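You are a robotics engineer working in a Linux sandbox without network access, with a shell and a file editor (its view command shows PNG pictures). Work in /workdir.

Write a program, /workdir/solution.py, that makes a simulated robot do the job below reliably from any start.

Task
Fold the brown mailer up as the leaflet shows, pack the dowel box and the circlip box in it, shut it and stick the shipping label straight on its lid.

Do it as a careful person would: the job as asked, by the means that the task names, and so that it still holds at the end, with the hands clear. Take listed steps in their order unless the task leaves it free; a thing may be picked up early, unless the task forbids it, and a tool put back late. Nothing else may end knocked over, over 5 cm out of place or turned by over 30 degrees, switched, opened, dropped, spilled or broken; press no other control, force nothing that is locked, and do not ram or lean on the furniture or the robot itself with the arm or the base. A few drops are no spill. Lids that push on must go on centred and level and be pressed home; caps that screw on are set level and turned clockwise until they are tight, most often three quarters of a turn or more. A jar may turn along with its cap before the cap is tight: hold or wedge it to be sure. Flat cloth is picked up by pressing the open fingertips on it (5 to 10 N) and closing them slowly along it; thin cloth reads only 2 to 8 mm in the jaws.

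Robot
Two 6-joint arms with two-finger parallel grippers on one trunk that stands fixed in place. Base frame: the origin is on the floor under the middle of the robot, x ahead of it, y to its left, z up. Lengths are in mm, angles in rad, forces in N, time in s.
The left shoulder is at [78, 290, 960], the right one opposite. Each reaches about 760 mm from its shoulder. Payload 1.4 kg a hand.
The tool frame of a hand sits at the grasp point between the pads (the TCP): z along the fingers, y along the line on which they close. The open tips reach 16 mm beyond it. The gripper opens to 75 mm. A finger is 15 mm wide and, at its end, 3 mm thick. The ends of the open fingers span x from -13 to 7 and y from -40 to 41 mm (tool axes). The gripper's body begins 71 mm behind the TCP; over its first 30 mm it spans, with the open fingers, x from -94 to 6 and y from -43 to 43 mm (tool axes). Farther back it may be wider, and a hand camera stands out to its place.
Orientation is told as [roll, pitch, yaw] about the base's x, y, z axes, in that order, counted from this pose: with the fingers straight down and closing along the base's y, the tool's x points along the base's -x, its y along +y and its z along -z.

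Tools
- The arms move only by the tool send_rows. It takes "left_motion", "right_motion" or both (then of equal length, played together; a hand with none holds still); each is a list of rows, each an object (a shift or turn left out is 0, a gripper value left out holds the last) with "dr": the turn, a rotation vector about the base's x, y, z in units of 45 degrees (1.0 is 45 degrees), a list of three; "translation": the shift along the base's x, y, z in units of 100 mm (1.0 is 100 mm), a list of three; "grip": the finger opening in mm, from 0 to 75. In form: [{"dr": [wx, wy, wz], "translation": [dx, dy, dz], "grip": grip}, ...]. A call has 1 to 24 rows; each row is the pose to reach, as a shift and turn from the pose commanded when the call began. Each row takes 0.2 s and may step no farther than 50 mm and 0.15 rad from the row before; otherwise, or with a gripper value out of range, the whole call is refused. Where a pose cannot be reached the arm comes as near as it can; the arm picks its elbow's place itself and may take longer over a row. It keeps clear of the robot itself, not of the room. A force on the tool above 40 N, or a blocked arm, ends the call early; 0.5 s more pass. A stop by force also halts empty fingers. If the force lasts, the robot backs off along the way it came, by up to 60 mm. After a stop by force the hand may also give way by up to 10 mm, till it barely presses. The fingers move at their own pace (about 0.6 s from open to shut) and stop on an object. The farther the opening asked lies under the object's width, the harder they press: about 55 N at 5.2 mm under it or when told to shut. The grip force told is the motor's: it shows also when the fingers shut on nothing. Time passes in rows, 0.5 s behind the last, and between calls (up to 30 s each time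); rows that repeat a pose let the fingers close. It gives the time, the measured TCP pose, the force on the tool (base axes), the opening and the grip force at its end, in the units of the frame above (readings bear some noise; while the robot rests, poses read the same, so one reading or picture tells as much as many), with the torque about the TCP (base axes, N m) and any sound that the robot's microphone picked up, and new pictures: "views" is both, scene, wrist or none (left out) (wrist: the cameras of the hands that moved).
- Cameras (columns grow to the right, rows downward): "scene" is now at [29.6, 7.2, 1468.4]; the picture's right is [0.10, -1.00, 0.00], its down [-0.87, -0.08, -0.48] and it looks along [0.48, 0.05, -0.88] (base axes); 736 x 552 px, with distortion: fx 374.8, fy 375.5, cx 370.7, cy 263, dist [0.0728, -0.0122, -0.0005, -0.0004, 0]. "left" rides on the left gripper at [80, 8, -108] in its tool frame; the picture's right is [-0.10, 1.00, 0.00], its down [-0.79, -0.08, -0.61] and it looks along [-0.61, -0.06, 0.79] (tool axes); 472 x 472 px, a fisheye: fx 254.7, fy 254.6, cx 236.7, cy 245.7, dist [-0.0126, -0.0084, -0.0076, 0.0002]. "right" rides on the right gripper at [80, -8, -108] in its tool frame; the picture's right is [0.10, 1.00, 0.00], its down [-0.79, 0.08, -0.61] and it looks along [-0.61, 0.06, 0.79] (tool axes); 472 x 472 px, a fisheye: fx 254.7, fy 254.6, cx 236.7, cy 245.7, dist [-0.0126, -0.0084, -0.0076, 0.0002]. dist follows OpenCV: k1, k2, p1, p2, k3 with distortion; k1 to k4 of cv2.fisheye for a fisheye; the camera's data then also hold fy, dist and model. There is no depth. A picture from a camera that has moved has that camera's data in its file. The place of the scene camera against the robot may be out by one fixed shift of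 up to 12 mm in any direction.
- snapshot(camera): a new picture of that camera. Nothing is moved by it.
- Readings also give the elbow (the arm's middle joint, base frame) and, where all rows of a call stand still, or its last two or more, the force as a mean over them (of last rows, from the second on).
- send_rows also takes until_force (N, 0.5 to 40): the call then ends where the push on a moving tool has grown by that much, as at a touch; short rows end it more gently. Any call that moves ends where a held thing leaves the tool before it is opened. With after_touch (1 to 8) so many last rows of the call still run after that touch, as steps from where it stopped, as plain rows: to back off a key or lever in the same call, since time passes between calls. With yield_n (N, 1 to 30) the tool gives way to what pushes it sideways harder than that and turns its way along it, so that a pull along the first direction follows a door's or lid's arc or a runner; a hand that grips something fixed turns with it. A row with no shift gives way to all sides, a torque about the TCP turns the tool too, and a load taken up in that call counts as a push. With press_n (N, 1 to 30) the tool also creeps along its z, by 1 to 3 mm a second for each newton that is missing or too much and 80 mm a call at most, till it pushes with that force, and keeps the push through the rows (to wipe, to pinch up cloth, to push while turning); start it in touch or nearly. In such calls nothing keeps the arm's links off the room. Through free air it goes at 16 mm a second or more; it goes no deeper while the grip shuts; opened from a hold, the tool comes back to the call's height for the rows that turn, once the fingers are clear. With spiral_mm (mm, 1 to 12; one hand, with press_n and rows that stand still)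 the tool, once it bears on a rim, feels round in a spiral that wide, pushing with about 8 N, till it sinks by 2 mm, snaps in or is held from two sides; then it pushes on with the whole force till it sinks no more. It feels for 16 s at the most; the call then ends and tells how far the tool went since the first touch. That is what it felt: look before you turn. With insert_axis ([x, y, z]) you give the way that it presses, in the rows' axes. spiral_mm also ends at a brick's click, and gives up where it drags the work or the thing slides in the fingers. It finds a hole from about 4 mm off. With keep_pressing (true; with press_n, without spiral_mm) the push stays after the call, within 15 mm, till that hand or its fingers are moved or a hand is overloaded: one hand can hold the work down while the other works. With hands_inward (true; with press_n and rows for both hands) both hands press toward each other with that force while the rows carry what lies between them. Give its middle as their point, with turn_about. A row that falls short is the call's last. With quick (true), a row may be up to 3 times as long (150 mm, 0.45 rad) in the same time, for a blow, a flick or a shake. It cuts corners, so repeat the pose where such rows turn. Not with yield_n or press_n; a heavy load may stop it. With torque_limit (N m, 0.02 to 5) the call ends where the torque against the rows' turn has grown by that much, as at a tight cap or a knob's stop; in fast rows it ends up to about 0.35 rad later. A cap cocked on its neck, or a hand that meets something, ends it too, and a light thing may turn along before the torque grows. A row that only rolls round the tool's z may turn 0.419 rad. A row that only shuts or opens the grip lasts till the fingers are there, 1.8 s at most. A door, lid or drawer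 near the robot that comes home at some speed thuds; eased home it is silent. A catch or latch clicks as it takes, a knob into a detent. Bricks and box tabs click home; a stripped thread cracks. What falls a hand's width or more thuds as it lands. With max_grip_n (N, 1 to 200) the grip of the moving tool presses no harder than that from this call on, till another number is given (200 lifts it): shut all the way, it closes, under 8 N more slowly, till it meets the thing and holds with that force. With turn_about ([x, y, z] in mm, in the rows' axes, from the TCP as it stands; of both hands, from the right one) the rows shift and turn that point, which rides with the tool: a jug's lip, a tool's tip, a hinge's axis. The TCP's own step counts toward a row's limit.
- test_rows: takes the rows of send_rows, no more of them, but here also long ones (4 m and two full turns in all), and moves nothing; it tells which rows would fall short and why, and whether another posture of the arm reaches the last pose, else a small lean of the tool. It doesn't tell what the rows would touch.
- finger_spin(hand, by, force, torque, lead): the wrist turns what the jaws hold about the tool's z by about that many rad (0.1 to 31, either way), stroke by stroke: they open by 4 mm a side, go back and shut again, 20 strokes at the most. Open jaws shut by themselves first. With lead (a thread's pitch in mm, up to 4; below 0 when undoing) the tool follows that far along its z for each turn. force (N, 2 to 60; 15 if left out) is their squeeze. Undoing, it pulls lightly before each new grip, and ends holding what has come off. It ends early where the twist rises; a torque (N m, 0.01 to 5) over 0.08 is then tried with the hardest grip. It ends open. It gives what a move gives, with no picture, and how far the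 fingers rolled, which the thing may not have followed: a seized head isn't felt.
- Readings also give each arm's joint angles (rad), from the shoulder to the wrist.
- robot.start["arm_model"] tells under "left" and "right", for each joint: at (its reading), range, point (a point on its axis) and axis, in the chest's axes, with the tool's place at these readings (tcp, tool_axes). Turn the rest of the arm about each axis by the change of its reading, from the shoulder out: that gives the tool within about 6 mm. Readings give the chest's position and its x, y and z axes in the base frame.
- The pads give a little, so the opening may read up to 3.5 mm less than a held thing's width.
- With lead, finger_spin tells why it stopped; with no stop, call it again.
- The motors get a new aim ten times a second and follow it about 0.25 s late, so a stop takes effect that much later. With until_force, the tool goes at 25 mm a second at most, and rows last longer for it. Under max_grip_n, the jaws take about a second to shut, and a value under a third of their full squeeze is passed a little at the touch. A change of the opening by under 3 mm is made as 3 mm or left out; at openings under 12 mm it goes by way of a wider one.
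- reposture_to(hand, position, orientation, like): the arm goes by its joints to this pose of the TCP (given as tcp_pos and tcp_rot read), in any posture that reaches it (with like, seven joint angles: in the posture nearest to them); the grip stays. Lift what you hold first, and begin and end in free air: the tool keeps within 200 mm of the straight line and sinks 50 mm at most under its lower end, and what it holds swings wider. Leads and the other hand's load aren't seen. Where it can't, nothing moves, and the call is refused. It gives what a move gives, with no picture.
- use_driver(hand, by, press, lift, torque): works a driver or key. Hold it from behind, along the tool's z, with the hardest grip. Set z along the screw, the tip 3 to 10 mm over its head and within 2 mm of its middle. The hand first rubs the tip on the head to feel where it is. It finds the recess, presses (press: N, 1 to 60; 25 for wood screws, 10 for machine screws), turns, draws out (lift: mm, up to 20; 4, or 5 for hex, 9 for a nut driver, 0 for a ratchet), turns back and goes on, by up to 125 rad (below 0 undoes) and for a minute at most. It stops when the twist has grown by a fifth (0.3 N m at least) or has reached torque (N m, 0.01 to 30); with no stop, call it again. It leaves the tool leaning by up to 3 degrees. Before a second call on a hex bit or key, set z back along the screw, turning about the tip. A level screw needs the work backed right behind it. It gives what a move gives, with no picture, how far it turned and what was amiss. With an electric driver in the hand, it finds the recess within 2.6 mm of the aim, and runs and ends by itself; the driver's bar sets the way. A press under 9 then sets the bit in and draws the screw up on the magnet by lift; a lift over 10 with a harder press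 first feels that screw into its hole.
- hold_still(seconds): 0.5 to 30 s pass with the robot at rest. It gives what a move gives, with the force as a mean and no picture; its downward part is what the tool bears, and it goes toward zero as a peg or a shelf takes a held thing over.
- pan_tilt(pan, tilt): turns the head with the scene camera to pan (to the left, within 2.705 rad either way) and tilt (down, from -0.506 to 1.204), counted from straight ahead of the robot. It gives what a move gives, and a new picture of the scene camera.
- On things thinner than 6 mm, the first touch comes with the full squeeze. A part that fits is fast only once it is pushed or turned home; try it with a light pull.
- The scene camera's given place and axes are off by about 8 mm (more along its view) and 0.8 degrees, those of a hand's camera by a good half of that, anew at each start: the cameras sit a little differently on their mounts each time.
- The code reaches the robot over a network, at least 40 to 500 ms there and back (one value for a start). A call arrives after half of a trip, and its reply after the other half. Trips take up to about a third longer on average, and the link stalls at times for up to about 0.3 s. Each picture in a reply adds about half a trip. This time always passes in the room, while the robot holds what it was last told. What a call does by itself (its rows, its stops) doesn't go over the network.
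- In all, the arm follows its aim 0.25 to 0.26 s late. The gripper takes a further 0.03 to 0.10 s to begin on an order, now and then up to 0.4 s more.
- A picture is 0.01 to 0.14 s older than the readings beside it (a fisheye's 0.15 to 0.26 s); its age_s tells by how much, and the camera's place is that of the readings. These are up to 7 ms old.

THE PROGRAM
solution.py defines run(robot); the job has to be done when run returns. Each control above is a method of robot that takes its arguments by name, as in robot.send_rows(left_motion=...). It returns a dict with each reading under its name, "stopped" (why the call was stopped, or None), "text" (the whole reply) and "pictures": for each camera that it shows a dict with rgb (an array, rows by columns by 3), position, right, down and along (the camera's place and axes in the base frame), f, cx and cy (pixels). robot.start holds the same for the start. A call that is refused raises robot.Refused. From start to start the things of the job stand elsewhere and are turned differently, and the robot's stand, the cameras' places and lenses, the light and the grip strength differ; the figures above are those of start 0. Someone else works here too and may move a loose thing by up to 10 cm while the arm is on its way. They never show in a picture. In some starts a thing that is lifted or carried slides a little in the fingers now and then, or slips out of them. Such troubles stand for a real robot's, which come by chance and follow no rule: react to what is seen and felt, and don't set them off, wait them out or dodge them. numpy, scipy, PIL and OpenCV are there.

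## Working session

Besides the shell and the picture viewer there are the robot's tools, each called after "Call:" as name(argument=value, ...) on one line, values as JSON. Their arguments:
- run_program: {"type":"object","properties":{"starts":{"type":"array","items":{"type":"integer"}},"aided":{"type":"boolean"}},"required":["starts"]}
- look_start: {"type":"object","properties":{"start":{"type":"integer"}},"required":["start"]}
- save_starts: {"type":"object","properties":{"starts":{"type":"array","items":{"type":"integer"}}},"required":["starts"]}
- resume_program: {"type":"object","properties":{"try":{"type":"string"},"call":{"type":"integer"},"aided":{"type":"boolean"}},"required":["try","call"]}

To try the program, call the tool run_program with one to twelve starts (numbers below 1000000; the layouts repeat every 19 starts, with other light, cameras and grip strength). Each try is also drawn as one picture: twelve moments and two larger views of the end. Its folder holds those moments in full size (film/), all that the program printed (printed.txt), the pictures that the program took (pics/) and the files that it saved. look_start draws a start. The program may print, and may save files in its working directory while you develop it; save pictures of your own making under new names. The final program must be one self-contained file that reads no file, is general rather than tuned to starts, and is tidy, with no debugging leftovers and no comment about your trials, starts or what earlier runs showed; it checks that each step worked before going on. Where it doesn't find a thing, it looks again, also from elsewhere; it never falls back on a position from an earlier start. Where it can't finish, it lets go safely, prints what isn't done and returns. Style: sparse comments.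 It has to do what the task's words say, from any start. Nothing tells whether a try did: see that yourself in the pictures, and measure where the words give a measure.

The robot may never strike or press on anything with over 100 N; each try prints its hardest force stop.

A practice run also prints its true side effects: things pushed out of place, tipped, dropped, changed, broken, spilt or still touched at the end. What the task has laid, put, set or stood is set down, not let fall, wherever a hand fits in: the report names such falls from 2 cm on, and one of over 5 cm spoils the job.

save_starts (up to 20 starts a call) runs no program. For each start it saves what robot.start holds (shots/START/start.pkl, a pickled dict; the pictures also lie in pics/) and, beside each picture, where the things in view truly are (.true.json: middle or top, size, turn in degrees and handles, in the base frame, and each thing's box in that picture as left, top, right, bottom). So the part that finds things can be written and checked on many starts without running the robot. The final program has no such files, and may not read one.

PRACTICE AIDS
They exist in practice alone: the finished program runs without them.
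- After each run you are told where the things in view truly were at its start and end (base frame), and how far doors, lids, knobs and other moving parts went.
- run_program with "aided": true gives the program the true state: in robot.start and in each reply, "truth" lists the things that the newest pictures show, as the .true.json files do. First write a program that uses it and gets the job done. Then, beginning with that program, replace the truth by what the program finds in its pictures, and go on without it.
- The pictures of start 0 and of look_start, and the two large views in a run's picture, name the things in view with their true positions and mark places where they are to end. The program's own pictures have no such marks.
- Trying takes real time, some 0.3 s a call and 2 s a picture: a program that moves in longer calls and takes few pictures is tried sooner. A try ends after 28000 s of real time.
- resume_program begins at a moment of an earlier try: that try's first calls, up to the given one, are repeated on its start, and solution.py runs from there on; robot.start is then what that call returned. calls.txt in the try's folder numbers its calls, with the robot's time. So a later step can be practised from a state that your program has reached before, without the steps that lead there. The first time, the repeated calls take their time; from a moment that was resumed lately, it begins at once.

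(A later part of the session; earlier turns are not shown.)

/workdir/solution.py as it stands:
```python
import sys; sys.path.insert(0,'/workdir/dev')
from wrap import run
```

```bash
cd /workdir; sed -n 318,346p src/i_job.py; cat src/g_paths.py
```

```text
        self.move(side, hook.pick)
        if self.lag(side, hook.pick[-1]) @ hook.out > -14:
            self.move(side, hook.walk)
            if self.lag(side, hook.walk[-1]) @ hook.out > -14:
                return True
        self.move(side, [hook.above.but(30 * UP)])
        return False

    def raise_front(self):
        side = self.first
        for _ in range(7):
            before = self.mailer.place
            self.rest(side)
            if -side not in self.body.holds:
                self.press(-side, PRESS_BACK)
            self.look({'back': 3})
            if abs(offset(before, self.mailer.place)).max() > 25:
                self.release(-side)
                self.drag_blank()
            elif self.hook(side, FRONT_HOOK):
                self.move(side, TIP_FLOOR, wait=1)
                if self.pinch(side, PINCH_FRONT):
                    break
        else:
            raise Unfinished('the front wall could not be lifted')
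        self.release(-side)
        self.move(-side, CLEAR_OF_BACK)
        self.move(side, LOWER_FLOOR, wait=1)
        self.fold({'front': 89, 'back': 42})
# ---------------------------------------------------------------- paths in the mailer's frame

FRONT_CREASE, BACK_CREASE, SIDE_CREASE = vec(0, -54, 1.5), vec(0, 54, 1.5), vec(88, 0, 1.5)
LID_CREASE = vec(0, 54, 62.5)
OUT = vec(1, 0, 0)
HEIGHT = 63.0


def forth(angle):
    return vec(0, -cosd(angle), sind(angle))


def back(angle):
    return vec(0, cosd(angle), sind(angle))


def aside(angle):
    return vec(cosd(angle), 0, sind(angle))


def hand(yaw, pitch, roll=0):
    """At no turn the fingers point down and close along X, with the camera toward the front."""
    return rz(90 + yaw) @ ry(pitch) @ rx(roll) @ DOWN


def banked(bank, pitch=-20):
    return ry(bank) @ hand(0, pitch)


def pad(opening, finger=1):
    return TIP + (0, finger * opening / 2, 0)


FACING = planar((0, 0, -90))
PARKED = Way((440, 230, 260), hand(0, 0), TCP, 75, pace=45)
LOOKS = [Way(point, hand(*turn), TCP, 75, pace=45) for point, turn in (
    ((117, 281, 114), (-7, -1, 5)), ((190, 313, 130), (54, -39, 33)), ((156, 413, 148), (92, -5, 12)),
    ((195, 375, 127), (123, -38, -33)), ((149, 345, 143), (87, -5, -35)))]
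REST = Way((195, -10, 140), hand(65, -28), pace=45)


class Hook:
    """Lifts the edge of a flat flap by the friction of one pad, then works that pad under it."""

    def __init__(self, crease, direction, reach, yaw, finger, opening, lift, push):
        self.edge = lambda angle: crease + direction(angle) * reach
        corner, out = vec(-13, finger * opening / 2, 13), direction(0)

        def turn(t, twist=0):
            return hand(yaw - finger * (7 - 5 * t - twist), 16 - 34 * t, -finger * (12 + 4 * t))

        start = Way(self.edge(0), turn(0), corner, opening, pace=20)
        self.above = start.but(7 * out + 12 * UP)
        self.land = [start.but(7 * out - UP, pace=5), start.but(7 * out, force=-6.8 * UP, pace=7)]
        self.pick = [start.but(force=-out * push * part - UP * down)
                     for part, down in ((0.5, 8), (1, 8), (1, 6.8), (1, 3.2))]
        self.pick += [start.but(self.edge(lift * t) - self.edge(0),
                                force=direction(lift * t + 90) * t - direction(lift * t) * push)
                      for t in (0.1, 0.35, 0.65, 1)]
        turns = [turn(t) for t in (0.2, 0.4, 0.6, 0.8, 1)] + [turn(1, 6), turn(1, 11)]
        self.walk = [Way(self.edge(lift), R, corner, opening, self.pick[-1].force, 20) for R in turns]
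        self.out = out
        self.ways = [self.above, self.land[-1], self.pick[-1], self.walk[-1]]


# Front and back wall. The floor is tipped up by its front edge, the front wall is
# pinched and the floor let down again, which breaks the front crease.

FRONT_HOOK = Hook(vec(52, 54, 0), forth, 168.5, 90, 1, 30, 6.5, 7)
PRESS_BACK = Way((15, 92, 3), hand(88, -33, 18), grip=0, force=-18 * UP)
CLEAR_OF_BACK = [Way((170, 110, 130), hand(80, -25)), Way((230, 40, 150), hand(70, -25))]
PRESS_FLOOR = Way((62, 32, 3), hand(85, -33, 12), grip=0, force=-20 * UP)


def by_front_wall(angle):
    return Way(FRONT_CREASE + 52 * OUT + 40.5 * forth(angle), hand(90, -38, angle - 90), pace=25)


def leave_front(angle):
    way = by_front_wall(angle)
    return [way, way.but(grip=12), way.but(grip=28), way.but(45 * UP)]


def tipping(angle):
    t = np.clip((angle - 28) / 42, 0, 1)
    force = 2 * forth(angle + 90) - forth(angle) * np.interp(angle, (10, 25, 50, 80), (6, 4, 3, 0))
    return Way(FRONT_HOOK.edge(angle) - UP * np.clip((angle - 30) * 0.3, 0, 13),
               hand(99 - 9 * t, -18 - 14 * t, 12 * t - 16), (7, 15, 7), force=force, pace=20)


def pinching(point, turn, openings=(30, 15, 3)):
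    """Shuts or opens the jaws with the outer pad standing still."""
    return [Way(point, turn, pad(gap), 0 if gap == 3 else gap) for gap in openings]


TIP_FLOOR = [tipping(angle) for angle in (10, 14, 18, 22, 28, 36, 44, 52, 60, 70, 80, 92)]
PINCH_FRONT = pinching(FRONT_HOOK.edge(92) - 22 * UP, hand(90, -32))
LOWER_FLOOR = [Way(BACK_CREASE + 52 * OUT + 108 * forth(angle) + 41 * UP, hand(90, -32), pace=12,
                   force=-UP * np.interp(angle, (0, 30, 70, 90), (3, 3, 5, 2)))
               for angle in (80, 70, 60, 50, 40, 30, 20, 10, 3, 0)]


def front_push(angle, force, pace):
    return Way(FRONT_CREASE + 52 * OUT + 42 * forth(angle) - 2 * forth(angle + 90),
               hand(90, -30, -np.clip((angle - 90) / 2, 0, 15)), pad(30), force=force, pace=pace)


FRONT_OVER = (pinching((52, -55.5, 44), hand(90, -30), (3, 16, 30))
              + [front_push(a, forth(a + 90) * f, 15) for a, f in ((90, 3), (105, 4.5), (120, 5.5), (135, 6.5))]
              + [front_push(145, (0, 4.5, -9), 8), front_push(152, (0, 4.5, -15), 8), front_push(157, (0, 5, -22), 8)])
FRONT_BACK = [front_push(a, forth(a + 90) * f, 25) for a, f in ((135, 4), (115, 2), (95, 0))]
REGRIP_FRONT = pinching((52, -57, 42), hand(90, -38, -2))


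def by_wing(wall, lid, away=0, grip=None, force=(0, 0, 0), pace=12):
    """Pinches the lid beside its wing; both angles count from the table."""
    point = BACK_CREASE + 76 * OUT + 61 * back(wall) + 86 * back(lid)
    point = point + away * (86 * OUT + 5 * back(lid))
    return Way(point, rx(max(lid, 60) - 90) @ hand(90, -50), TCP, grip, force, pace)


def reach_for_wing(wall, lid):
    """Beside the leaning lid, onto it, and then up with it while the jaws shut."""
    return [by_wing(wall, wall + lid, 1, 70, pace=40), by_wing(wall, wall + lid, 0, 70, pace=40),
            by_wing(wall + 10, wall + lid + 10, grip=45), by_wing(60, 60, grip=20), by_wing(60, 60, grip=0)]


BACK_OVER = [by_wing(wall, lid, force=(0, y, z)) for wall, lid, y, z in (
    (70, 70, -3, -3), (85, 85, -2.5, -5), (97, 97, -1.5, -7),
    (110, 98, -3.5, -13), (125, 96, -1, -16), (138, 94, 1, -16), (149, 92, 2, -20))]
BACK_BACK = ([by_wing(wall, lid, force=-f * UP) for wall, lid, f in ((140, 90, 10), (120, 80, 6), (100, 68, 3))]
             + [by_wing(88, 60, force=-2 * UP)] * 2 + [by_wing(88, 60, grip=20), by_wing(88, 60, grip=60),
                                                       by_wing(88, 60, 1, 60, pace=25)])


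def ear_paths(end, wall):
    """Shut fingertips push the front (-1) or back (1) ear in: approach, push, return."""
    leaning = shift(*BACK_CREASE) @ frame(rx(min(wall - 80, 0))) @ shift(*-BACK_CREASE)

    def way(x, y, z, twist, pitch, lean, angle=0, force=0, pace=14):
        return Way((x, -end * y, z), hand(90 - end * twist, pitch, -end * lean), (-3, 0, 15), 0,
                   force * vec(-sind(angle), -end * cosd(angle), 0), pace)

    if end < 0:
        near = [(178, -40, 70, 0, -30, 10), (168, -88, 26, 0, -30, 6), (142, -104, 20, 0, -30, 0),
                (114, -100, 18, 0, -30, 0)]
        push = [(116, -78, 17, 0, -30, 0, -20, 0.5), (123, -55, 16, 0, -30, 0, 20, 1), (122, -35, 14, 0, -30, 0, 50, 1)]
    else:
        near = [(155, -60, 95, 0, -33, 25), (140, -78, 58, 0, -33, 25), (128, -86, 32, 0, -33, 25)]
        push = [(126, -68, 32, 0, -33, 20, 5, 1), (123, -53, 25, 0, -35, 5, 25, 1), (120, -36, 15, 0, -33, -3, 50, 1)]
    push += [(112, -22, 13, -10, -30, 0, 75, 1), (92, -19, 12, -20, -33, 12, 100, 1),
             (76, -19, 12, -25, -33, 22, 120, 1), (64, -25, 12, -25, -33, 22, 135, 1.5),
             (57, -30, 12, -25, -33, 22, 145, 1.5), (54, -35, 12, -25, -33, 22, 155, 1.5)]
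    leave = [(60, -22, 14, -25, -33, 22), (76, -13, 45, -20, -33, 18), (100, -5, 85, -10, -33, 12)]
    return [[way(*w, pace=pace).placed(leaning) for w in path] for path, pace in ((near, 30), (push, 14), (leave, 25))]


EARS = {'back ear': 1, 'front ear': -1}

# Side walls. The inner wall is hooked, pinched and pulled up, then rolled over the ears by one
# finger, squeezed against the outer wall and slid down till its tabs click.

SIDE_HOOK = Hook(vec(88, 8, 0), aside, 127.5, 0, -1, 36, 8.5, 6)
CURL = [Way((x, -10, z), banked(bank), pad(36, -1), force=(-f, 0, f / 5), pace=10)
        for x, z, bank, f in ((209, 13, 22, 5), (205, 17, 30, 4), (198, 22, 35, 3), (188, 27, 35, 3), (178, 30, 35, 3))]


def by_inner_wall(outer, inner, grip=None, force=0, depth=22, pace=12):
    point = SIDE_CREASE + (0, -10, 0) + 61.5 * aside(outer) + 6.5 * aside((outer + inner) / 2) + depth * aside(inner)
    return Way(point, banked(90 - inner), TIP, grip, force * aside(outer + 90), pace)


def rolling(x, z, bank, opening, force=(0, 0, 0), y=-10, pitch=-20, pace=14):
    return Way((x, y, z), banked(bank, pitch), pad(opening), opening, force, pace)


def astride(z, grip, pace=12):
    return Way((84, 22, z), banked(-4, -48), TIP, grip, pace=pace)


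def levering(z, push, down, grip=None, along=0):
    """Astride the doubled wall and banked inward, so that one fingertip pushes the inner wall's foot out."""
    gap, lever = 12 + push / 9, 62 - z
    return Way((80.5 + gap / 2, 22, z), banked(np.degrees((9.4 - gap) / lever), -48), TIP, grip, (0, along, -down), 5,
               (0, -push * lever, 0))


def seating(along=0):
    """Levers the foot out to the slots; then the hand's body bears on the wall's top."""
    return [levering(14, 6, 2), *[levering(14, 15, -1, along=along)] * 4, *[levering(13, 6, 1, along=along)] * 2,
            levering(7, 4, 6), *[levering(7, 4, 14)] * 3]


def rocking(along):
    """Frees a wall's top that has caught on the corner of the held wall or on an ear."""
    return [levering(7, 4, 14, along=along * part) for part in (-0.5, -1, -1, -1, -1, 0, 0.5, 0.5, 0.5, 0)]


PINCH_SIDE = by_inner_wall(8, 55, 0, depth=30, pace=6)
RAISE_SIDE = [by_inner_wall(a, b, force=3.5) for a, b in ((25, 58), (37, 64), (50, 72), (65, 80), (80, 88), (92, 96))]
LEAVE_SIDE = [by_inner_wall(75, 85), by_inner_wall(58, 72), by_inner_wall(58, 72, 10), by_inner_wall(58, 72, 30),
              by_inner_wall(58, 72, 30, depth=80, pace=20)]
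BEHIND_SIDE = [rolling(185, 128, 25, 62, pace=25), rolling(182, 80, 25, 62, pace=25)]
ROLL_OVER = [rolling(x, z, bank, opening, force * aside(angle), pace=pace) for x, z, bank, opening, angle, force, pace in (
    (155, 85, 35, 70, 160, 0.5, 14), (125, 93, 43, 75, 175, 1, 14), (95, 95, 46, 75, 195, 1.5, 14),
    (69, 92, 43, 75, 220, 2.5, 12), (52, 83, 32, 68, 245, 3, 8), (42, 66, 13, 55, 265, 3, 8))]
ROLL_DOWN = [rolling(x, z, bank, opening, y=y, pitch=pitch, pace=7) for x, z, bank, opening, y, pitch in (
    (40, 52, 6, 51, -5, -24), (46, 40, 0, 47, 2, -30), (56, 33, -5, 39, 10, -38), (66, 26, -5, 29, 20, -46))]
ROLL_AGAIN = [Way((x, -10, z), banked(bank), pad(opening, -1), opening, -force * OUT, 10)
              for x, z, bank, opening, force in ((150, 44, 45, 75, 0), (125, 46, 48, 75, 1), (105, 48, 48, 75, 2.5),
                                                 (91, 50, 45, 75, 4), (91, 50, 30, 66, 4), (91, 50, 13, 55, 4))]
SWING_SIDE = [astride(28, 20, 6), levering(29, 6, 0, 12.5), *[levering(29, 18, -1)] * 3]
SQUEEZE_SIDE = [astride(16, 20), *[astride(16, 0)] * 4, *[levering(16, 10, 0)] * 2, levering(16, 10, 0, 12.5)]
OFF_SIDE = [astride(14, None), astride(16, 26), astride(30, 26), Way((85, 0, 95), banked(0, -35), grip=26, pace=20)]


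# The lid. Its lean counts from upright, toward the front. A flipped hand has its camera on top.

def on_lid(lean, x, along, inside=0):
    return LID_CREASE + rx(lean) @ (x, -inside, along)


def lid_hand(lean, slant, flip=1):
    return rx(lean) @ hand(90 * flip, -slant * flip)


class LidGrip:
    """A pinch on the lid that presses the mailer down through the back wall."""

    def __init__(self, x, along, slant, flip=1, inside=0):
        self.x, self.along, self.slant, self.flip, self.inside = x, along, slant, flip, inside

    def way(self, lean, out=0, along=0, inside=0, grip=None, turned=None, pace=25):
        point = on_lid(lean, self.x + out, self.along + along, self.inside + inside)
        return Way(point, lid_hand(lean if turned is None else turned, self.slant, self.flip), grip=grip, pace=pace)

    def hold(self, lean, force):
        pose, foot = self.way(lean).pose, on_lid(lean, 0.6 * self.x, 0)
        return Way(foot, pose[:3, :3], apply(inverse(pose), foot), force=(0, -2, -force), pace=8)

    def leave(self, lean):
        return [self.way(lean, pace=10), self.way(lean, inside=6, grip=20), self.way(lean, inside=14, grip=60),
                self.way(lean, 165 - self.x, 40, 10, 60)]


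LID_GRIP = LidGrip(62, 58, 55)
WING_GRIPS = {RIGHT: LidGrip(51, 56, 55, 1, 1.5), LEFT: LidGrip(51, 66, 50, -1, 1.5)}


def reach_for_lid(wall, lid):
    """Ways beside the lid and onto it, for those folds."""
    lean, behind = wall + lid - 90, 61 * (back(wall) - UP)
    return [LID_GRIP.way(lean + 5, out, along, grip=68, turned=max(lean + 20, -25)).but(behind)
            for out, along in ((103, 30), (0, 0))]


def wing_paths(grip):
    """The front finger gets behind a wing and sweeps it round onto the lid."""
    def way(x, inside, opening, angle=0, force=0, pace=10):
        return Way(on_lid(0, x, grip.along, inside), lid_hand(0, grip.slant, grip.flip), pad(opening, grip.flip),
                   opening, force * vec(-sind(angle), -cosd(angle), 0), pace)

    near = [way(173, 10, 60, pace=30), way(158, -25, 60, pace=30), way(116, -22, 60, pace=30)]
    sweep = [(116, -2, 60, 0, 1), (114, 12, 60, 20, 3), (106, 26, 60, 45, 3.5), (92, 35, 60, 70, 3.5),
             (76, 37, 54, 95, 3), (62, 33, 40, 100, 2.5), (54, 26, 28, 90, 1.5), (51, 16, 18)]
    return near, [way(*w) for w in sweep]


def tucking(along, inside, opening, angle=0, force=0, x=15, pace=10):
    return Way(on_lid(0, x, 104.5 + along, inside), lid_hand(0, 42), pad(opening), opening,
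               force * vec(0, -cosd(angle), -sind(angle)), pace)


def steering(lean, turned, reach, slant, force):
    """The open jaws span the crease between lid and tuck flap and keep it folded."""
    flap = lean - 58
    span = reach * cosd(turned - flap) / cosd(lean - turned)
    opening = reach * sind(turned - flap) + span * sind(lean - turned) + 4
    push = rx(lean) @ (0, -1, 0) * np.interp(lean, (0, 60), (2, 3.5)) * force / 5 + back(flap) * force
    return Way(on_lid(lean, 15, 104.5 - span, -1.5), lid_hand(turned, slant), pad(opening, -1), opening, push, 7)


def on_top(lean, turned, opening, force=0, along=80, pace=6):
    return Way(on_lid(lean, 7.5, along, -1.5), lid_hand(turned, 30), pad(opening, -1), opening, -force * UP, pace)


WINGS = {side: wing_paths(grip) for side, grip in WING_GRIPS.items()}
REACH_TUCK = [tucking(25, -15, 68, x=130, pace=30), tucking(30, -20, 68, x=70, pace=30), tucking(36, -18, 68, pace=30)]
SWEEP_TUCK = [tucking(*w) for w in (
    (40, -4, 68, 0, 1), (41, 6, 68, 5, 7), (39, 15, 68, 20, 8.5), (30, 25, 68, 45, 7.5), (14, 33, 68, 75, 7.5),
    (-2, 36, 68, 92, 7.5), (-17, 35, 68, 95, 7.5), (-20, 33, 50, 95, 7), (-22, 31, 35, 95, 6))]
HALF_SHUT = (10.5, 21, 31.5, 42)
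STEER_HALF = [steering(a, 0.3 * a, 36 - 0.06 * a, 42 - 0.15 * a, 5 - 0.05 * a) for a in HALF_SHUT]
LEAVE_HALF = [WING_GRIPS[LEFT].way(42, *w, pace=20) for w in (
    (0, 0, 0), (0, 0, 1.5, 12), (19, 4, 4.5, 20), (74, 19, -1.5, 24), (114, 19, -31.5, 24))]
BACKSTOP = Way((0, 59, 42), lid_hand(-12, 42), grip=0, pace=7)
REACH_BACK = [BACKSTOP.but((120, 26, 48)), BACKSTOP.but((30, 26, 15), pace=30), BACKSTOP.but((0, 20, 0), pace=30)]
STEER_DOWN = [steering(*w, 5) for w in ((44, 14, 33, 35), (52, 21, 32, 33), (58, 26, 30, 32), (65, 32, 29, 30),
                                        (73, 38, 27, 30))]
TUCK_IN = [on_top(76, 30, 44, 3), on_top(82, 18, 50, 4)]
OFF_LID = [on_top(75, 18, 50, pace=25), on_top(55, 10, 50, pace=25)]
PRESS_LID = Way(on_lid(90, 7.5, 85, -1.5), lid_hand(0, 30), grip=0, force=-12 * UP)

# The boxes and the label.

BOXES = {'dowel box': ((85, 50, 17), 'green', (27, 6, -90)), 'circlip box': ((75, 45, 18), 'blue', (-33, 6, -90))}
PACKING_PITCH = -22
LABEL_SIZE, FEEDER_TOP, LABEL_SPOT = (60, 80, 0), 815.0, vec(20, 0, HEIGHT)
LAID = vec(19, 4, 1.5)        # where a label that will lie right is seen while its near end is still held up
WATCH = REST.but((10, 50, 0))


def box_grasp(size, pitch=PACKING_PITCH):
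    """Across a box, in its frame; the camera is toward its X."""
    return Way((7, 0, size[2] - 11), rz(180) @ ry(pitch) @ DOWN, pace=8)


def label_hand(point, turn, grip=None, pace=6):
    """One finger above and one below the label; at no turn they point along it."""
    return Way(point, turn @ np.array([(-1, 0, 0), (0, 0, 1), (0, 1, 0)], float), (-3, 0, 14.5), grip, pace=pace)


def taking_label(heading, slope):
    return [label_hand((0, y, z), rz(heading) @ rx(-slope), grip, pace) for y, z, grip, pace in (
        (-62, 25, 30, 30), (-55, 8, 30, 10), (-27, 0, 30, 10), (-27, 0, 0, 6),
        (-33, 12, 0, 6), (-55, 25, 0, 6), (-80, 60, 0, 10))]


def laying_label(heading, slope):
    """The label slopes along its length; its far end stays on the lid while the held end comes down."""
    ways = [label_hand(LABEL_SPOT + (0, 45, 0) + 70 * forth(angle), rx(-slope) @ rz(heading))
            for angle in np.linspace(slope + 6, 5, 5)]
    return [ways[0].but(25 * UP), *ways]


def leaving_label(heading, slope):
    way = laying_label(heading, slope)[-1].but(grip=8, pace=5)
    return [way, way.but((0, -12, 2)), way.but((0, -24, 6)), way.but((-50, -24, 45), pace=25)]


def dab(x, y, force=8):
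    return Way(LABEL_SPOT + (x, y, 0), hand(90, -30, 12), grip=0, force=-force * UP)
```

```bash
cd /workdir; cat src/f_motion.py src/c_mailer.py
```

```text
# ---------------------------------------------------------------- motion

TIP = vec(7, 0, 16)        # the corner of the shut fingertips on the camera's side
TCP = vec(0, 0, 0)


class Way:
    """Puts the tool's point `at` on `point`, with that opening, exerting that force there and that couple.

    The hand gets there in rows of at most `pace` mm.
    """

    def __init__(self, point, turn, at=TIP, grip=None, force=(0, 0, 0), pace=30, couple=(0, 0, 0)):
        self.point, self.force, self.grip, self.pace = vec(*point), vec(*force), grip, pace
        self.pose = frame(turn, point) @ shift(*-vec(*at))
        self.moment = np.cross(self.point - self.pose[:3, 3], self.force) + couple

    def but(self, by=(0, 0, 0), **changes):
        at = apply(inverse(self.pose), self.point)
        values = {'grip': self.grip, 'force': self.force, 'pace': self.pace, **changes}
        return Way(self.point + by, self.pose[:3, :3], at, **values)

    def placed(self, T, side=RIGHT):
        """This way in the room, mirrored for the left hand."""
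        way, mirror = copy(self), T @ np.diag([side, 1, 1, 1])
        way.pose = mirror @ self.pose @ np.diag([1, side, 1, 1])
        way.point = apply(mirror, self.point)
        way.force, way.moment = mirror[:3, :3] @ self.force, side * mirror[:3, :3] @ self.moment
        return way

    def against(self, other, share):
        """Also bears a share of the other hand's force, of which the table takes the downward part."""
        way, load = copy(self), share * np.maximum(other.force, (-np.inf, -np.inf, 0))
        way.force = self.force - load
        way.moment = self.moment - np.cross(other.point - self.pose[:3, 3], load)
        return way


def pushing(ways, force):
    """The ways with that force added along their course."""
    course = np.gradient([way.point for way in ways], axis=0)
    return [way.but(force=way.force + force * d / max(np.linalg.norm(d), 0.5)) for way, d in zip(ways, course)]


def passage(arm, start, end, height):
    """Ways from a pose to a way: up to a height, across with the wrist turning as its joints allow, down."""
    a, b = (shift(0, 0, max(height - apply(T, TIP)[2], 0)) @ T for T in (start, end.pose))
    qa, qb = arm.solve(a), arm.solve(b)
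    ways = [Way(apply(a, TIP) * (1 - t) + apply(b, TIP) * t, arm.forward(qa * (1 - t) + qb * t)[:3, :3], pace=45)
            for t in np.linspace(0, 1, int(abs(qb - qa).max() / 0.4) + 2)]
    for way in ways[1:]:
        way.grip = end.grip
    return ways + [end]


def rows_needed(poses, pace, turn=0.138):
    steps = [difference(a, b) for a, b in zip(poses, poses[1:])]
    return int(max(max(np.linalg.norm(d[:3]) / pace, np.linalg.norm(d[3:]) / turn) for d in steps)) + 1


def opening(before, after, t):
    """An opening on the way, in steps that are long enough for the gripper to make them as they are."""
    if before is None or after is None:
        return after
    steps = max(abs(after - before) // 4, 1)
    return before + (after - before) * round(t * steps) / steps


class Body:
    """Moves the hands along ways, while a hand that holds the work keeps pressing on it."""

    def __init__(self, robot):
        self.robot, self.reply = robot, robot.start
        self.arms = {side: Arm(side) for side in SIDES}
        self.aims = {side: arm.read_pose(self.reply) for side, arm in self.arms.items()}
        self.holds = {}
        self.clicks = 0

    def call(self, control, **arguments):
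        self.reply = {**self.reply, 'pictures': {}, **getattr(self.robot, control)(**arguments)}
        self.clicks += self.reply['text'].count('click')
        return self.reply

    def reading(self, side, name):
        return np.array(self.reply[f'{self.arms[side].name}_{name}'], float)

    def gap(self, side):
        return float(self.reading(side, 'finger_gap'))

    def pose(self, side):
        return self.arms[side].true_pose(self.arms[side].joints(self.reply))

    def lag(self, side, way):
        """How far the way's point on the tool is from its place."""
        return apply(self.pose(side) @ inverse(way.pose), way.point) - way.point

    def move(self, paths, wait=0, share=0.7):
        """Plays paths of equal length (side -> ways), then stands still for so many rows."""
        leader = next(iter(paths.values()))
        for side, hold in self.holds.items():
            paths = {side: [hold.against(way, share) for way in leader], **paths}
        goals = [{side: (self.arms[side].command(way.pose, way.force, way.moment), way.grip, way.pace)
                  for side, way in zip(paths, ways)} for ways in zip(*paths.values())]
        goals += goals[-1:] * wait
        slips = bumps = 0
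        while goals:
            rows, ends = self.rows_to(goals, 0.5 if bumps else 1)
            done = self.send(rows[:24])
            stop = self.reply['stopped']
            if stop and 'left the tool' in self.reply['text'] and slips < 5:
                slips += 1
            elif stop and not bumps:
                bumps += 1
            elif stop:
                raise Stopped(f'a hand was stopped: {stop}')
            elif done < min(len(rows), 24):
                done = min(end for end in ends if end >= done)
            goals = goals[sum(end <= done for end in ends):]

    def rows_to(self, goals, speed):
        """Rows (side -> pose, grip) through the goals, and how many of them lead to each goal."""
        rows, ends, before = [], [], {side: (self.aims[side], None, 0) for side in goals[0]}
        for goal in goals:
            count = max(rows_needed([before[side][0], T], pace * speed) for side, (T, _, pace) in goal.items())
            for count in range(count, 3 * count + 1):
                poses = {side: [before[side][0], *(self.arms[side].within(blend(before[side][0], T, t))
                                                   for t in np.arange(1, count + 1) / count)]
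                         for side, (T, _, _) in goal.items()}
                if max(rows_needed(path, 48, 0.146) for path in poses.values()) == 1:
                    break
            for i in range(1, count + 1):
                rows.append({side: (poses[side][i], opening(before[side][1], grip, i / count))
                             for side, (_, grip, _) in goal.items()})
            ends.append(len(rows))
            before = goal
        return rows, ends

    def send(self, rows):
        """Gives the number of rows that were played."""
        motions = {}
        for side in rows[0]:
            motion = motions[self.arms[side].name + '_motion'] = []
            for T, grip in (row[side] for row in rows):
                d = difference(self.aims[side], T)
                motion.append({'translation': (d[:3] / 100).tolist(), 'dr': (d[3:] / (np.pi / 4)).tolist(),
                               **({} if grip is None else {'grip': float(np.clip(grip, 0, 75))})})
        reply = self.call('send_rows', **motions)
        stopped = re.search(r'stopped in row (\d+)', reply['text'])
        short = dict(re.findall(r'(left|right) hand out of reach\D*(\d+)', reply['text']))
        done = int(stopped.group(1)) - 1 if stopped else min(map(int, short.values()), default=len(rows))
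        for side, arm in self.arms.items():
            if reply['stopped'] or arm.name in short:
                self.aims[side] = arm.read_pose(reply)
            elif side in rows[0]:
                self.aims[side] = rows[done - 1][side][0]
            if arm.name in short and not reply['stopped']:
                self.settle(side)
        return done

    def settle(self, side):
        """Makes the aim the commanded pose again."""
        T, angles = self.aims[side], self.reading(side, 'joint angles')
        with suppress(self.robot.Refused):
            self.call('reposture_to', hand=self.arms[side].name, position=T[:3, 3].tolist(), like=angles.tolist(),
                      orientation=Rotation.from_matrix(T[:3, :3] @ DOWN).as_euler('xyz').tolist())

    def travel(self, ends, height=TABLE + 110):
        """Takes free hands to their ways (side -> way) through the air."""
        paths = {side: passage(self.arms[side], self.pose(side), end, height) for side, end in ends.items()}
        count = max(map(len, paths.values()))
        self.move({side: path[:-1] + path[-2:-1] * (count - len(path)) + path[-1:] for side, path in paths.items()})

    def press(self, side, way):
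        """Lands on the way's point and presses down with its force; gives the way that does so."""
        part = way.but(force=0.55 * way.force, pace=12)
        self.move({side: [way.but(-2 * UP, force=TCP, pace=5), part]}, wait=1)
        arm = self.arms[side]
        softness = (arm.jacobian(arm.joints(self.reply))[2] ** 2 / STIFFNESS).sum() / 1000
        excess = self.reading(side, 'force')[2] + part.force[2]
        way = way.but(UP * np.clip(excess * softness, -8, 8), pace=15)
        self.move({side: [way]}, wait=1)
        return way

    def dwell(self, seconds):
        self.call('hold_still', seconds=seconds)


# ---------------------------------------------------------------- the mailer

def both_halves(half):
    return half + [(-x, y) for x, y in half[::-1] if x]


def cut_out():
    """Panels of the blank: name -> parent, point on the crease, its axis, outline."""
    panels = {
        'floor': (None, (0, 0), (1, 0), both_halves([(88, -54), (88, 54)])),
        'front': ('floor', (0, -54), (-1, 0),
                  both_halves([(0, -104.5), (7, -107.5), (10, -114.5), (85, -114.5), (85, -54)])),
        'back': ('floor', (0, 54), (1, 0), both_halves([(85, 54), (85, 115)])),
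        'lid': ('back', (0, 115), (1, 0), both_halves([(78, 115), (78, 219.5)])),
        'tuck': ('lid', (0, 219.5), (1, 0), both_halves([(74, 219.5), (74, 255), (68.5, 267.5), (56, 273)])),
    }
    ear = [(85, 57.5), (131, 57.5), (135, 61.5), (135, 98), (110, 112.5), (85, 113.5)]
    inner = [(156, 51), (215.5, 48.5), (215.5, 38), (218.5, 37), (218.5, 20), (215.5, 19)]
    flaps = {
        'outer': ('floor', [(88, -55.5), (149.5, -55.5), (149.5, 55.5), (88, 55.5)]),
        'top': ('outer', [(149.5, -51), (156, -51), (156, 51), (149.5, 51)]),
        'inner': ('top', inner + [(x, -y) for x, y in inner[::-1]]),
        'front ear': ('front', [(x, -y) for x, y in ear]),
        'back ear': ('back', ear),
        'wing': ('lid', [(78, 117.5), (90, 120.5), (100, 127), (115, 143), (129.5, 163), (129.5, 195), (78, 214)]),
    }
    for side, (name, (parent, outline)) in product(SIDES, flaps.items()):
        panels[name, side] = (parent if parent in panels else (parent, side), (outline[0][0] * side, 0),
                              (0, -side), [(x * side, y) for x, y in outline])
    return panels


PANELS = cut_out()
CARD = 3.0
RIMS = {name: along_outline([(x, y, 0) for x, y in panel[3]], 4) for name, panel in PANELS.items()}


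class Mailer:
    """Where the mailer lies and how far each crease is folded."""

    ink = 'card'

    def __init__(self, place, folds=()):
        self.place = vec(*place)
        self.folds = {**dict.fromkeys(PANELS, 0.0), **dict(folds)}

    @property
    def frame(self):
        return planar(self.place)

    def changed(self, folds=(), by=(0, 0, 0)):
        return Mailer(self.place + by, {**self.folds, **dict(folds)})

    def outlines(self, layers=2):
        """Outline of each panel in the room, at so many depths in the card."""
        frames, outlines = {None: self.frame}, []
        for name, (parent, point, axis, _) in PANELS.items():
            R, p = rotation(vec(*axis, 0) * np.radians(self.folds[name])), vec(*point, CARD / 2)
            frames[name] = frames[parent] @ frame(R, p - R @ p)
            outlines += [apply(frames[name], RIMS[name] + UP * depth) for depth in np.linspace(0, CARD, layers)]
        return outlines
```

```bash
cd /workdir; cat dev/wrap.py; cat build.py
```

```text
# development wrapper: logs, truth comparison, state pickles for resuming
import sys,os,glob,pickle,time,inspect,json,types
import numpy as np, cv2
here=os.path.dirname(os.path.abspath(__file__))
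import core
from core import *
np.set_printoptions(precision=0,suppress=True,linewidth=200)
CFG=json.load(open('/workdir/dev/cfg.json'))
class S: n=0; A={}; M=None; things={}; out=None; job=None; t0=time.time()
def log(*a):
    print(S.n,*a,file=S.out,flush=True)
def short(n): return ''.join(w[0] for w in n.split()[2:]) if n.count(' ')>2 else 'lid'
def where():
    return '/'.join(f.function for f in inspect.stack(0)[::-1] if f.filename.endswith('core.py') and f.function not in('move','send','call','<lambda>','<listcomp>','<dictcomp>'))[-46:]
def truth_line():
    o=''
    if S.M is not None: o+='M%.0f,%.0f,%.0f'%tuple(S.M[:3])+(' z%.0f t%s'%tuple(S.M[3:]) if S.M[3]>742.5 else '')
    ch={k:v for k,v in S.A.items() if abs(v-S.P.get(k,0))>CFG.get('step',2.5)}; S.P.update(ch)
    return o+' '+' '.join(f'{k}={v:.0f}' for k,v in ch.items())
S.P={}
_call=Body.call
def call(self,control,**k):
    r=_call(self,control,**k); S.n+=1
    pickle.dump((S.n,control,{**{a:b for a,b in r.items() if a!='arm_model'},'pictures':{c:{**p,'rgb':cv2.imencode('.png',np.asarray(p['rgb']))[1]} for c,p in r['pictures'].items()}}),S.rep); S.rep.flush()
    print(S.n,*key(r),file=S.keys,flush=True)
    for t in r.get('truth',[]):
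        if 'now' in t: S.A[short(t['name'])]=t['now']
        elif t['name']=='brown mailer': S.M=(*t['centre'][:2],t['yaw'],t['centre'][2],t['tilt'])
        elif 'centre' in t: S.things[t['name']]=t
    odd=[l for l in r['text'].split('\n') if l and not l.startswith(('time_s','left_','right_','chest','head','stops so far','left joints','right joints'))]
    if odd and control in('send_rows','hold_still'): log('!!',' | '.join(odd)[:230])
    return r
Body.call=call
_move=Body.move
def move(self,paths,wait=0,share=0.7):
    try: _move(self,paths,wait,share)
    finally:
        w=where(); o=w
        if not w.endswith('travel'):
            R=S.job.mailer.frame[:3,:3] if S.job.mailer else np.eye(3)
            for side,p in paths.items():
                P=apply(inverse(S.job.mailer.frame),p[-1].point)
                o+=f" {'R' if side>0 else 'L'}{P} lag{R.T@self.lag(side,p[-1])} f{R.T@self.reading(side,'force')} g{self.gap(side):.1f}"
            log(o,truth_line())
Body.move=move
_view=Job.view
def view(self,side=None):
    v=_view(self,side); name=self.body.arms[side].name if side else 'scene'
    pic=dict(v.lens); pic['rgb']=cv2.imencode('.png',np.asarray(pic['rgb']))[1]
    r={k:x for k,x in self.body.reply.items() if k not in('pictures','arm_model')}
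    pickle.dump(dict(pic=pic,name=name,reply=r,side=side,sight=self.sight,mailer=self.mailer,A=dict(S.A),M=S.M,things=dict(S.things),where=where()),open(f'v{S.n:03d}{name[0]}.pkl','wb'))
    return v
Job.view=view
NAMES={'front':'fw','back':'bw','lid':'lid','tuck':'tf'}
for s,c in((1,'r'),(-1,'l')): NAMES.update({('outer',s):c+'ow',('top',s):c+'wt',('inner',s):c+'iw',('front ear',s):c+'fe',('back ear',s):c+'be',('wing',s):c+'lw'})
_fit=core.fit_shape
def fit(views,shape,doubts=(),reach=14):
    m,share=_fit(views,shape,doubts,reach); o=f'  fit {shape.ink} {m.place} share {share:.2f}'
    if shape.ink=='card' and S.M is not None:
        e=wrapped(m.place-S.M[:3]); o+=' err %.1f,%.1f,%.1f '%tuple(e)+' '.join(f'{NAMES[k]}={m.folds[k]:.0f}({S.A.get(NAMES[k],0):.0f})' for k in dict(doubts))
    for n,ink in(('dowel box','green'),('circlip box','blue'),('shipping label','paper')):
        if shape.ink==ink and n in S.things:
            t=S.things[n]; c=m.frame[:3,3]; o+=' err %.1f,%.1f,%.1f'%(c[0]-t['centre'][0],c[1]-t['centre'][1],wrapped(np.degrees(np.arctan2(m.frame[1,0],m.frame[0,0]))-t['yaw'],180))
    log(o,f'[{len(views)}]'); return m,share
core.fit_shape=fit
_lk=core.likeness
def lk(v,m):
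    x=_lk(v,m)
    if 'shut_lid' in where() or 'label_on' in where(): log('  like',m.folds.get('lid'),m.folds.get('tuck'),round(x))
    return x
core.likeness=lk
_look=Job.look
def look(self,*a,**k):
    if CFG.get('wrist') and not getattr(S,'dry',0):
        for side in self.body.holds: self.view(side)
    return _look(self,*a,**k)
Job.look=look
def key(r): return np.r_[r['left_joint angles'],r['right_joint angles'],r['time_s']*.001]
class Proxy:
    def __init__(s,robot,replies): s.robot,s.replies,s.Refused=robot,replies,robot.Refused
    def __getattr__(s,name):
        def f(**k):
            if s.replies:
                n,c,r=s.replies.pop(0); assert c==name,(n,c,name)
                if not s.replies: log('-- live from here')
                return {**r,'pictures':{c:{**p,'rgb':cv2.imdecode(p['rgb'],1)} for c,p in r['pictures'].items()}}
            return getattr(s.robot,name)(**k)
        return f
def stream(f):
    with open(f,'rb') as h:
        while True:
            try: yield pickle.load(h)
            except EOFError: return
def variant():
    for k in range(99):
        try: os.mkdir(f'/tmp/variant/{k}'); return k
        except FileExistsError: pass
def run(robot):
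    S.out=open('log.txt','w'); S.rep=open('replies.pkl','wb'); S.keys=open('keys.txt','w'); job=S.job=Job(robot); begin=0
    if CFG.get('patch'): exec(open(CFG['patch']).read(),globals())
    if robot.start['time_s']>0:
        best=(9,None,0); want=key(robot.start)
        for d in sorted(glob.glob('/workdir/runs/*'))[::-1][:40]:
            cand=[(abs(np.loadtxt(f)-want).max(),d,pickle.load(open(f[:-3]+'pkl','rb'))['n']) for f in glob.glob(d+'/state*.key') if abs(np.loadtxt(f)-want).max()<1e-3]
            if os.path.exists(d+'/keys.txt') and os.path.getsize(d+'/keys.txt'):
                K=np.loadtxt(d+'/keys.txt',ndmin=2); e=abs(K[:,1:]-want).max(1); cand.append((e.min(),d,int(K[e.argmin(),0])))
            for c in cand:
                if c[0]<best[0]-1e-7: best=c
        _,d,n=best
        st=max((s for s in (pickle.load(open(f,'rb')) for f in sorted(glob.glob(d+'/state*.pkl'))) if s['n']<=n),key=lambda s:(s['n'],s['step']))
        robot=Proxy(robot,[x for x in stream(d+'/replies.pkl') if st['n']<x[0]<=n] if n>st['n'] else [])
        job=S.job=st['job']; job.body.robot=robot; begin=st['step']; S.n=st['n']; S.A,S.M,S.things=st['truth']
        log('restored',best); globals().get('restored',lambda job:None)(job)
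    for i,(name,step) in list(enumerate(job.steps()))[begin:CFG.get('until',99)]:
        job.body.robot=None; rep=job.body.reply; job.body.reply={**rep,'pictures':{}}
        pickle.dump(dict(job=job,step=i,n=S.n,truth=(S.A,S.M,S.things)),open(f'state{i:02d}.pkl','wb')); np.savetxt(f'state{i:02d}.key',key(rep)); job.body.robot=robot
        log('==',i,name,'t=%.0f real=%.0f'%(rep['time_s'],time.time()-S.t0))
        try: step()
        except (Unfinished,robot.Refused) as e:
            log('FAILED',e); print('FAILED',i,name,e,'call',S.n)
            if not getattr(S,'dry',0):
                for side in (None,1,-1): job.view(side)
            return
    log('== end',' '.join(f'{k}={v:.0f}' for k,v in S.A.items()),{k:(t['centre'],t.get('yaw'),t.get('tilt')) for k,t in S.things.items() if 'lead' not in k},'t=%.0f real=%.0f'%(job.body.reply['time_s'],time.time()-S.t0)); print('end')
import glob
def text(): return ''.join(open(f).read() for f in sorted(glob.glob('/workdir/src/*.py'))).rstrip()+'\n'
def build(out='/workdir/dev/core.py'): open(out,'w').write(text())
if __name__=='__main__':
    import sys
    build()
    if len(sys.argv)>1: open('/workdir/solution.py','w').write(text() if sys.argv[1]=='final' else "import sys; sys.path.insert(0,'/workdir/dev')\nfrom wrap import run\n")
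```

```bash
cd /workdir; for s in 58 64 68 57; do echo "#### $s"; sed -n '/== 10/,/== 11/p' runs/106_start$s/log.txt | cut -c1-200 | grep -v "^[0-9]*   like" | head -40; done
```

```text
#### 58
288 == 10 shutting the lid t=783 real=1528
289 shut_lid/fold_tuck R[ 70.  74. 197.] lag[ 3. -5. -1.] f[ 1. -3. -1.] g68.2 M398,-11,-92 
290 shut_lid/fold_tuck R[ 15.  72. 203.] lag[ 7. -4. -2.] f[ 1. -2. -2.] g68.2 M398,-11,-92 
291 shut_lid/fold_tuck R[ 15.  29. 197.] lag[  9. -38. -22.] f[-0.  2.  1.] g68.2 M399,-13,-91 tf=33
292 shut_lid/fold_tuck R[ 15.  23. 145.] lag[ 14.  16. -10.] f[1. 1. 4.] g36.3 M393,-10,-95 tf=13
293 shut_lid/fold_tuck R[ 15.  63. 145.] lag[ 5. -9. -3.] f[-1. -0. -0.] g68.2 M396,-12,-92 tf=19
294 shut_lid/fold_tuck R[ 15.  72. 203.] lag[  3. -13.  -7.] f[ 1. -4. -1.] g68.2 M397,-14,-91 tf=0 lid=-3
295 shut_lid/fold_tuck R[ 15.  29. 197.] lag[  4. -40. -14.] f[-1.  2.  3.] g68.2 M398,-15,-90 tf=30
296 shut_lid/fold_tuck R[ 15.  23. 145.] lag[ 14.   6. -10.] f[2. 1. 7.] g34.7 M400,-16,-89 tf=37
297 shut_lid R[ 15.   8. 116.] lag[24.  1.  0.] f[ 6. -1.  5.] g37.4 L[-31.  54.  62.] lag[-4. -4. -8.] f[-4.  1. 10.] g3.9 M400,-15,-89 tf=-16 lid=42
298 shut_lid L[-165.   19.  146.] lag[ 0. -4. -5.] f[ 1. -1. -1.] g24.2 M401,-1,-88 tf=-2 lid=36 llw=103
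300 shut_lid L[ 0. 79. 42.] lag[-2.  1.  2.] f[ 0.  2. -0.] g0.0 M401,-1,-88 
301   fit card [394.  -1. -88.] share 0.92 err -7.4,0.4,0.4  [1]
302 shut_lid R[  7. -25.  75.] lag[7. 8. 6.] f[ 2. -0.  4.] g48.4 L[ 0. 59. 42.] lag[-0. -1. -4.] f[-0. -1. -0.] g0.0 M398,22,-90 tf=-32 lid=73
303 shut_lid R[  7. -11. 110.] lag[0. 1. 2.] f[ 2. -1.  1.] g48.4 L[-190.   70.  110.] lag[ 1. -2. -6.] f[-0. -2. -1.] g0.0 M392,25,-92 tf=-6 lid=47
305 shut_lid/press/press R[  8. -31.  64.] lag[-19.  40.  29.] f[ 2.  3. 11.] g2.0 M354,41,-88 z793 t75 tf=-0 lid=86 bw=88
306 shut_lid/press/press R[  8. -31.  72.] lag[-18.  39.  20.] f[ 1.  3. 13.] g2.0 M353,41,-88 z793 t75 
307 shut_lid/release R[  8. -31.  92.] lag[-9. 11.  4.] f[0. 2. 1.] g2.3 M316,28,-88 z798 t83 
309   fit card [ 421.   -1. -108.] share 0.04 err 93.8,135.1,3.3  [1]
309   fit card [ 373. -144. -109.] share 0.41 err 46.4,-7.9,1.9  [1]
310   fit card [ 373. -152. -112.] share 0.08 err 45.8,-16.0,-1.3  [1]
310 FAILED the lid is not shut
#### 64
255 == 10 shutting the lid t=623 real=1410
256 shut_lid/fold_tuck R[ 70.  74. 197.] lag[ 3. -1.  1.] f[ 1. -3.  0.] g68.2 M410,-8,-93 
257 shut_lid/fold_tuck R[ 15.  72. 203.] lag[ 3. -1.  0.] f[-1.  2.  0.] g68.2 M410,-8,-93 
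258 shut_lid/fold_tuck R[ 15.  29. 197.] lag[  3. -30. -20.] f[-1.  4.  2.] g68.2 M410,-8,-93 tf=79
259 shut_lid/fold_tuck R[ 15.  23. 145.] lag[ 14.  -4. -24.] f[ 0. -1.  3.] g53.4 M410,-12,-90 lid=-6 tf=98
260 shut_lid R[ 15.   8. 116.] lag[ 7. 17.  6.] f[ 7. -5.  3.] g54.6 L[-31.  54.  62.] lag[-15.   6.   1.] f[-7.  6. 18.] g7.4 M408,-14,-89 z747 t4 lid=18 tf=96
261 shut_lid L[-165.   19.  146.] lag[-3. -0. -4.] f[ 1. -2. -0.] g24.2 M383,7,-91 llw=103 lid=9 tf=100
263 shut_lid L[ 0. 79. 42.] lag[-3. -1.  1.] f[1. 2. 1.] g0.0 M384,6,-92 
264   fit card [379.   8. -92.] share 0.81 err -5.2,1.7,0.4  [1]
266 shut_lid R[  8. -25.  75.] lag[-12.  35.  38.] f[ 4. -2. 11.] g53.4 L[ 0. 59. 42.] lag[-1. -5. -7.] f[-0.  1. -0.] g0.0 M372,38,-96 lid=24
267 shut_lid R[  8. -11. 110.] lag[-11.  12.  12.] f[ 0. -0.  1.] g53.4 L[-190.   70.  110.] lag[-2. -6. -5.] f[ 0. -1. -0.] g0.0 M342,40,-92 lid=9
269 shut_lid/press/press R[  8. -31.  64.] lag[-21.  45.  29.] f[ 1.  2. 12.] g53.4 M350,48,-94 z780 t47 lid=55
270 shut_lid/press/press R[  8. -31.  72.] lag[-20.  44.  20.] f[-0.  2. 13.] g53.4 M350,48,-93 z780 t47 bw=87
271 shut_lid/release R[  8. -31.  92.] lag[-21.  27.  18.] f[1. 1. 4.] g53.4 M330,47,-92 z767 t28 lid=32
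273   fit card [ 402.  -23. -117.] share 0.15 err 73.8,132.7,-1.4  [1]
273   fit card [ 340. -156. -113.] share 0.52 err 12.1,-0.0,3.4  [1]
274   fit card [ 346. -158. -120.] share 0.16 err 17.6,-2.5,-4.1  [1]
274 FAILED the lid is not shut
#### 68
280 == 10 shutting the lid t=694 real=1431
281 shut_lid/fold_tuck R[ 70.  74. 197.] lag[ 1. -2.  1.] f[ 0. -4. -0.] g67.5 M384,7,-90 
282 shut_lid/fold_tuck R[ 15.  72. 203.] lag[ 2. -3.  1.] f[ 1. -2. -0.] g67.5 M384,7,-90 
283 shut_lid/fold_tuck R[ 15.  29. 197.] lag[  1. -10. -13.] f[-2.  6.  4.] g67.2 M384,7,-90 tf=59
284 shut_lid/fold_tuck R[ 15.  23. 145.] lag[  8.  -4. -16.] f[-1.  1.  2.] g35.5 M385,6,-90 tf=138
285 shut_lid R[ 15.   8. 116.] lag[ 9.  3. -5.] f[ 2. -1. -0.] g35.2 L[-31.  54.  62.] lag[-4. -7. -5.] f[-4. -0. 12.] g3.5 M385,3,-88 tf=128 lid=42
286 shut_lid L[-165.   19.  146.] lag[ 1. -2. -4.] f[ 1. -0. -0.] g23.7 M387,2,-88 llw=147
288 shut_lid L[-0. 79. 42.] lag[-1.  2.  4.] f[-0. -1. -1.] g0.0 M387,3,-88 
289   fit card [391.   7. -87.] share 0.90 err 4.0,3.7,0.9  [1]
290 !! stopped in row 13 (right hand): the held thing left the tool; the commanded pose is now the measured one
291 shut_lid R[  8. -25.  75.] lag[ 4. 11.  6.] f[1. 1. 2.] g50.2 L[ 0. 59. 42.] lag[-2. -4. -3.] f[-1. -1. -1.] g0.0 M379,7,-89 tf=102 lid=72 llw=103
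292 shut_lid R[  8. -11. 110.] lag[-1. -1.  1.] f[ 0. -2.  0.] g50.2 L[-190.   70.  110.] lag[ 3. -5. -4.] f[ 0. -2. -0.] g0.0 M379,7,-89 tf=89 lid=49
294 shut_lid/press/press R[  8. -31.  64.] lag[-12.  31.  26.] f[ 1. -2. 12.] g18.2 M405,20,-90 z758 t18 tf=116 lid=85
295 shut_lid/press/press R[  8. -31.  72.] lag[-11.  30.  16.] f[ 1. -2. 13.] g18.2 M405,20,-90 z757 t17 
296 shut_lid/release R[  8. -31.  92.] lag[-8.  8. 11.] f[-0.  1.  0.] g0.0 M410,19,-89 tf=103 lid=67
298   fit card [415.  22. -88.] share 0.93 err 4.7,3.4,1.2  [1]
299   fit card [415.  19. -88.] share 0.92 err 5.2,0.3,0.7  [1]
299 FAILED the lid is not shut
#### 57
288 == 10 shutting the lid t=684 real=1391
289 shut_lid/fold_tuck R[ 70.  74. 197.] lag[ 3. -3. -2.] f[ 1. -4. -1.] g68.1 M381,6,-90 
290 shut_lid/fold_tuck R[ 15.  72. 203.] lag[ 3. -2. -0.] f[ 0. -2. -1.] g68.1 M381,6,-90 
291 shut_lid/fold_tuck R[ 15.  29. 197.] lag[  5. -10. -13.] f[-0.  4.  4.] g67.8 M381,6,-90 tf=57
292 shut_lid/fold_tuck R[ 15.  23. 145.] lag[ 7. -4. -2.] f[3. 1. 9.] g37.4 M383,5,-89 z744 t3 lid=8 tf=116
293 shut_lid R[ 15.   8. 116.] lag[ 6.  1. -1.] f[ 1. -1.  2.] g35.4 L[-31.  54.  62.] lag[-9. -1. -8.] f[-2.  1. 10.] g3.8 M385,2,-87 lid=45 tf=113
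294 shut_lid L[-165.   19.  146.] lag[ 0. -2. -4.] f[ 0. -0.  0.] g23.8 M387,3,-88 llw=103
296 shut_lid L[ 0. 79. 42.] lag[-2. -1.  1.] f[-1. -1.  0.] g0.0 M387,3,-88 
297   fit card [391.   6. -87.] share 0.98 err 3.9,2.6,0.8  [1]
298 shut_lid R[  8. -25.  75.] lag[ 4. 10.  5.] f[ 2. -1.  5.] g50.1 L[-0. 59. 42.] lag[-2. -1. -3.] f[-0.  1. -1.] g0.0 M380,5,-88 fw=88 lid=72 tf=102
299 shut_lid R[  7. -11. 110.] lag[ 3. -2. -2.] f[-1. -1. -0.] g49.9 L[-190.   70.  110.] lag[ 1. -3. -5.] f[ 0.  0. -1.] g0.0 M378,5,-88 
301 shut_lid/press/press R[  8. -31.  64.] lag[ 3. -2. -5.] f[-1.  0.  6.] g0.0 M378,5,-88 lid=91 tf=88
302 shut_lid/press/press R[  8. -31.  63.] lag[ 4. -2. -5.] f[-0. -1. 12.] g0.0 M378,5,-88 
303 shut_lid/release R[  8. -31.  92.] lag[ 2. -3. -6.] f[ 0. -1. -0.] g0.0 M378,5,-88 
305   fit card [382.   7. -88.] share 0.92 err 4.2,1.5,-0.2  [1]
306   fit card [385.   6. -89.] share 0.99 err 6.9,0.9,-0.6  [1]
306 == 11 the label t=728 real=1468
```

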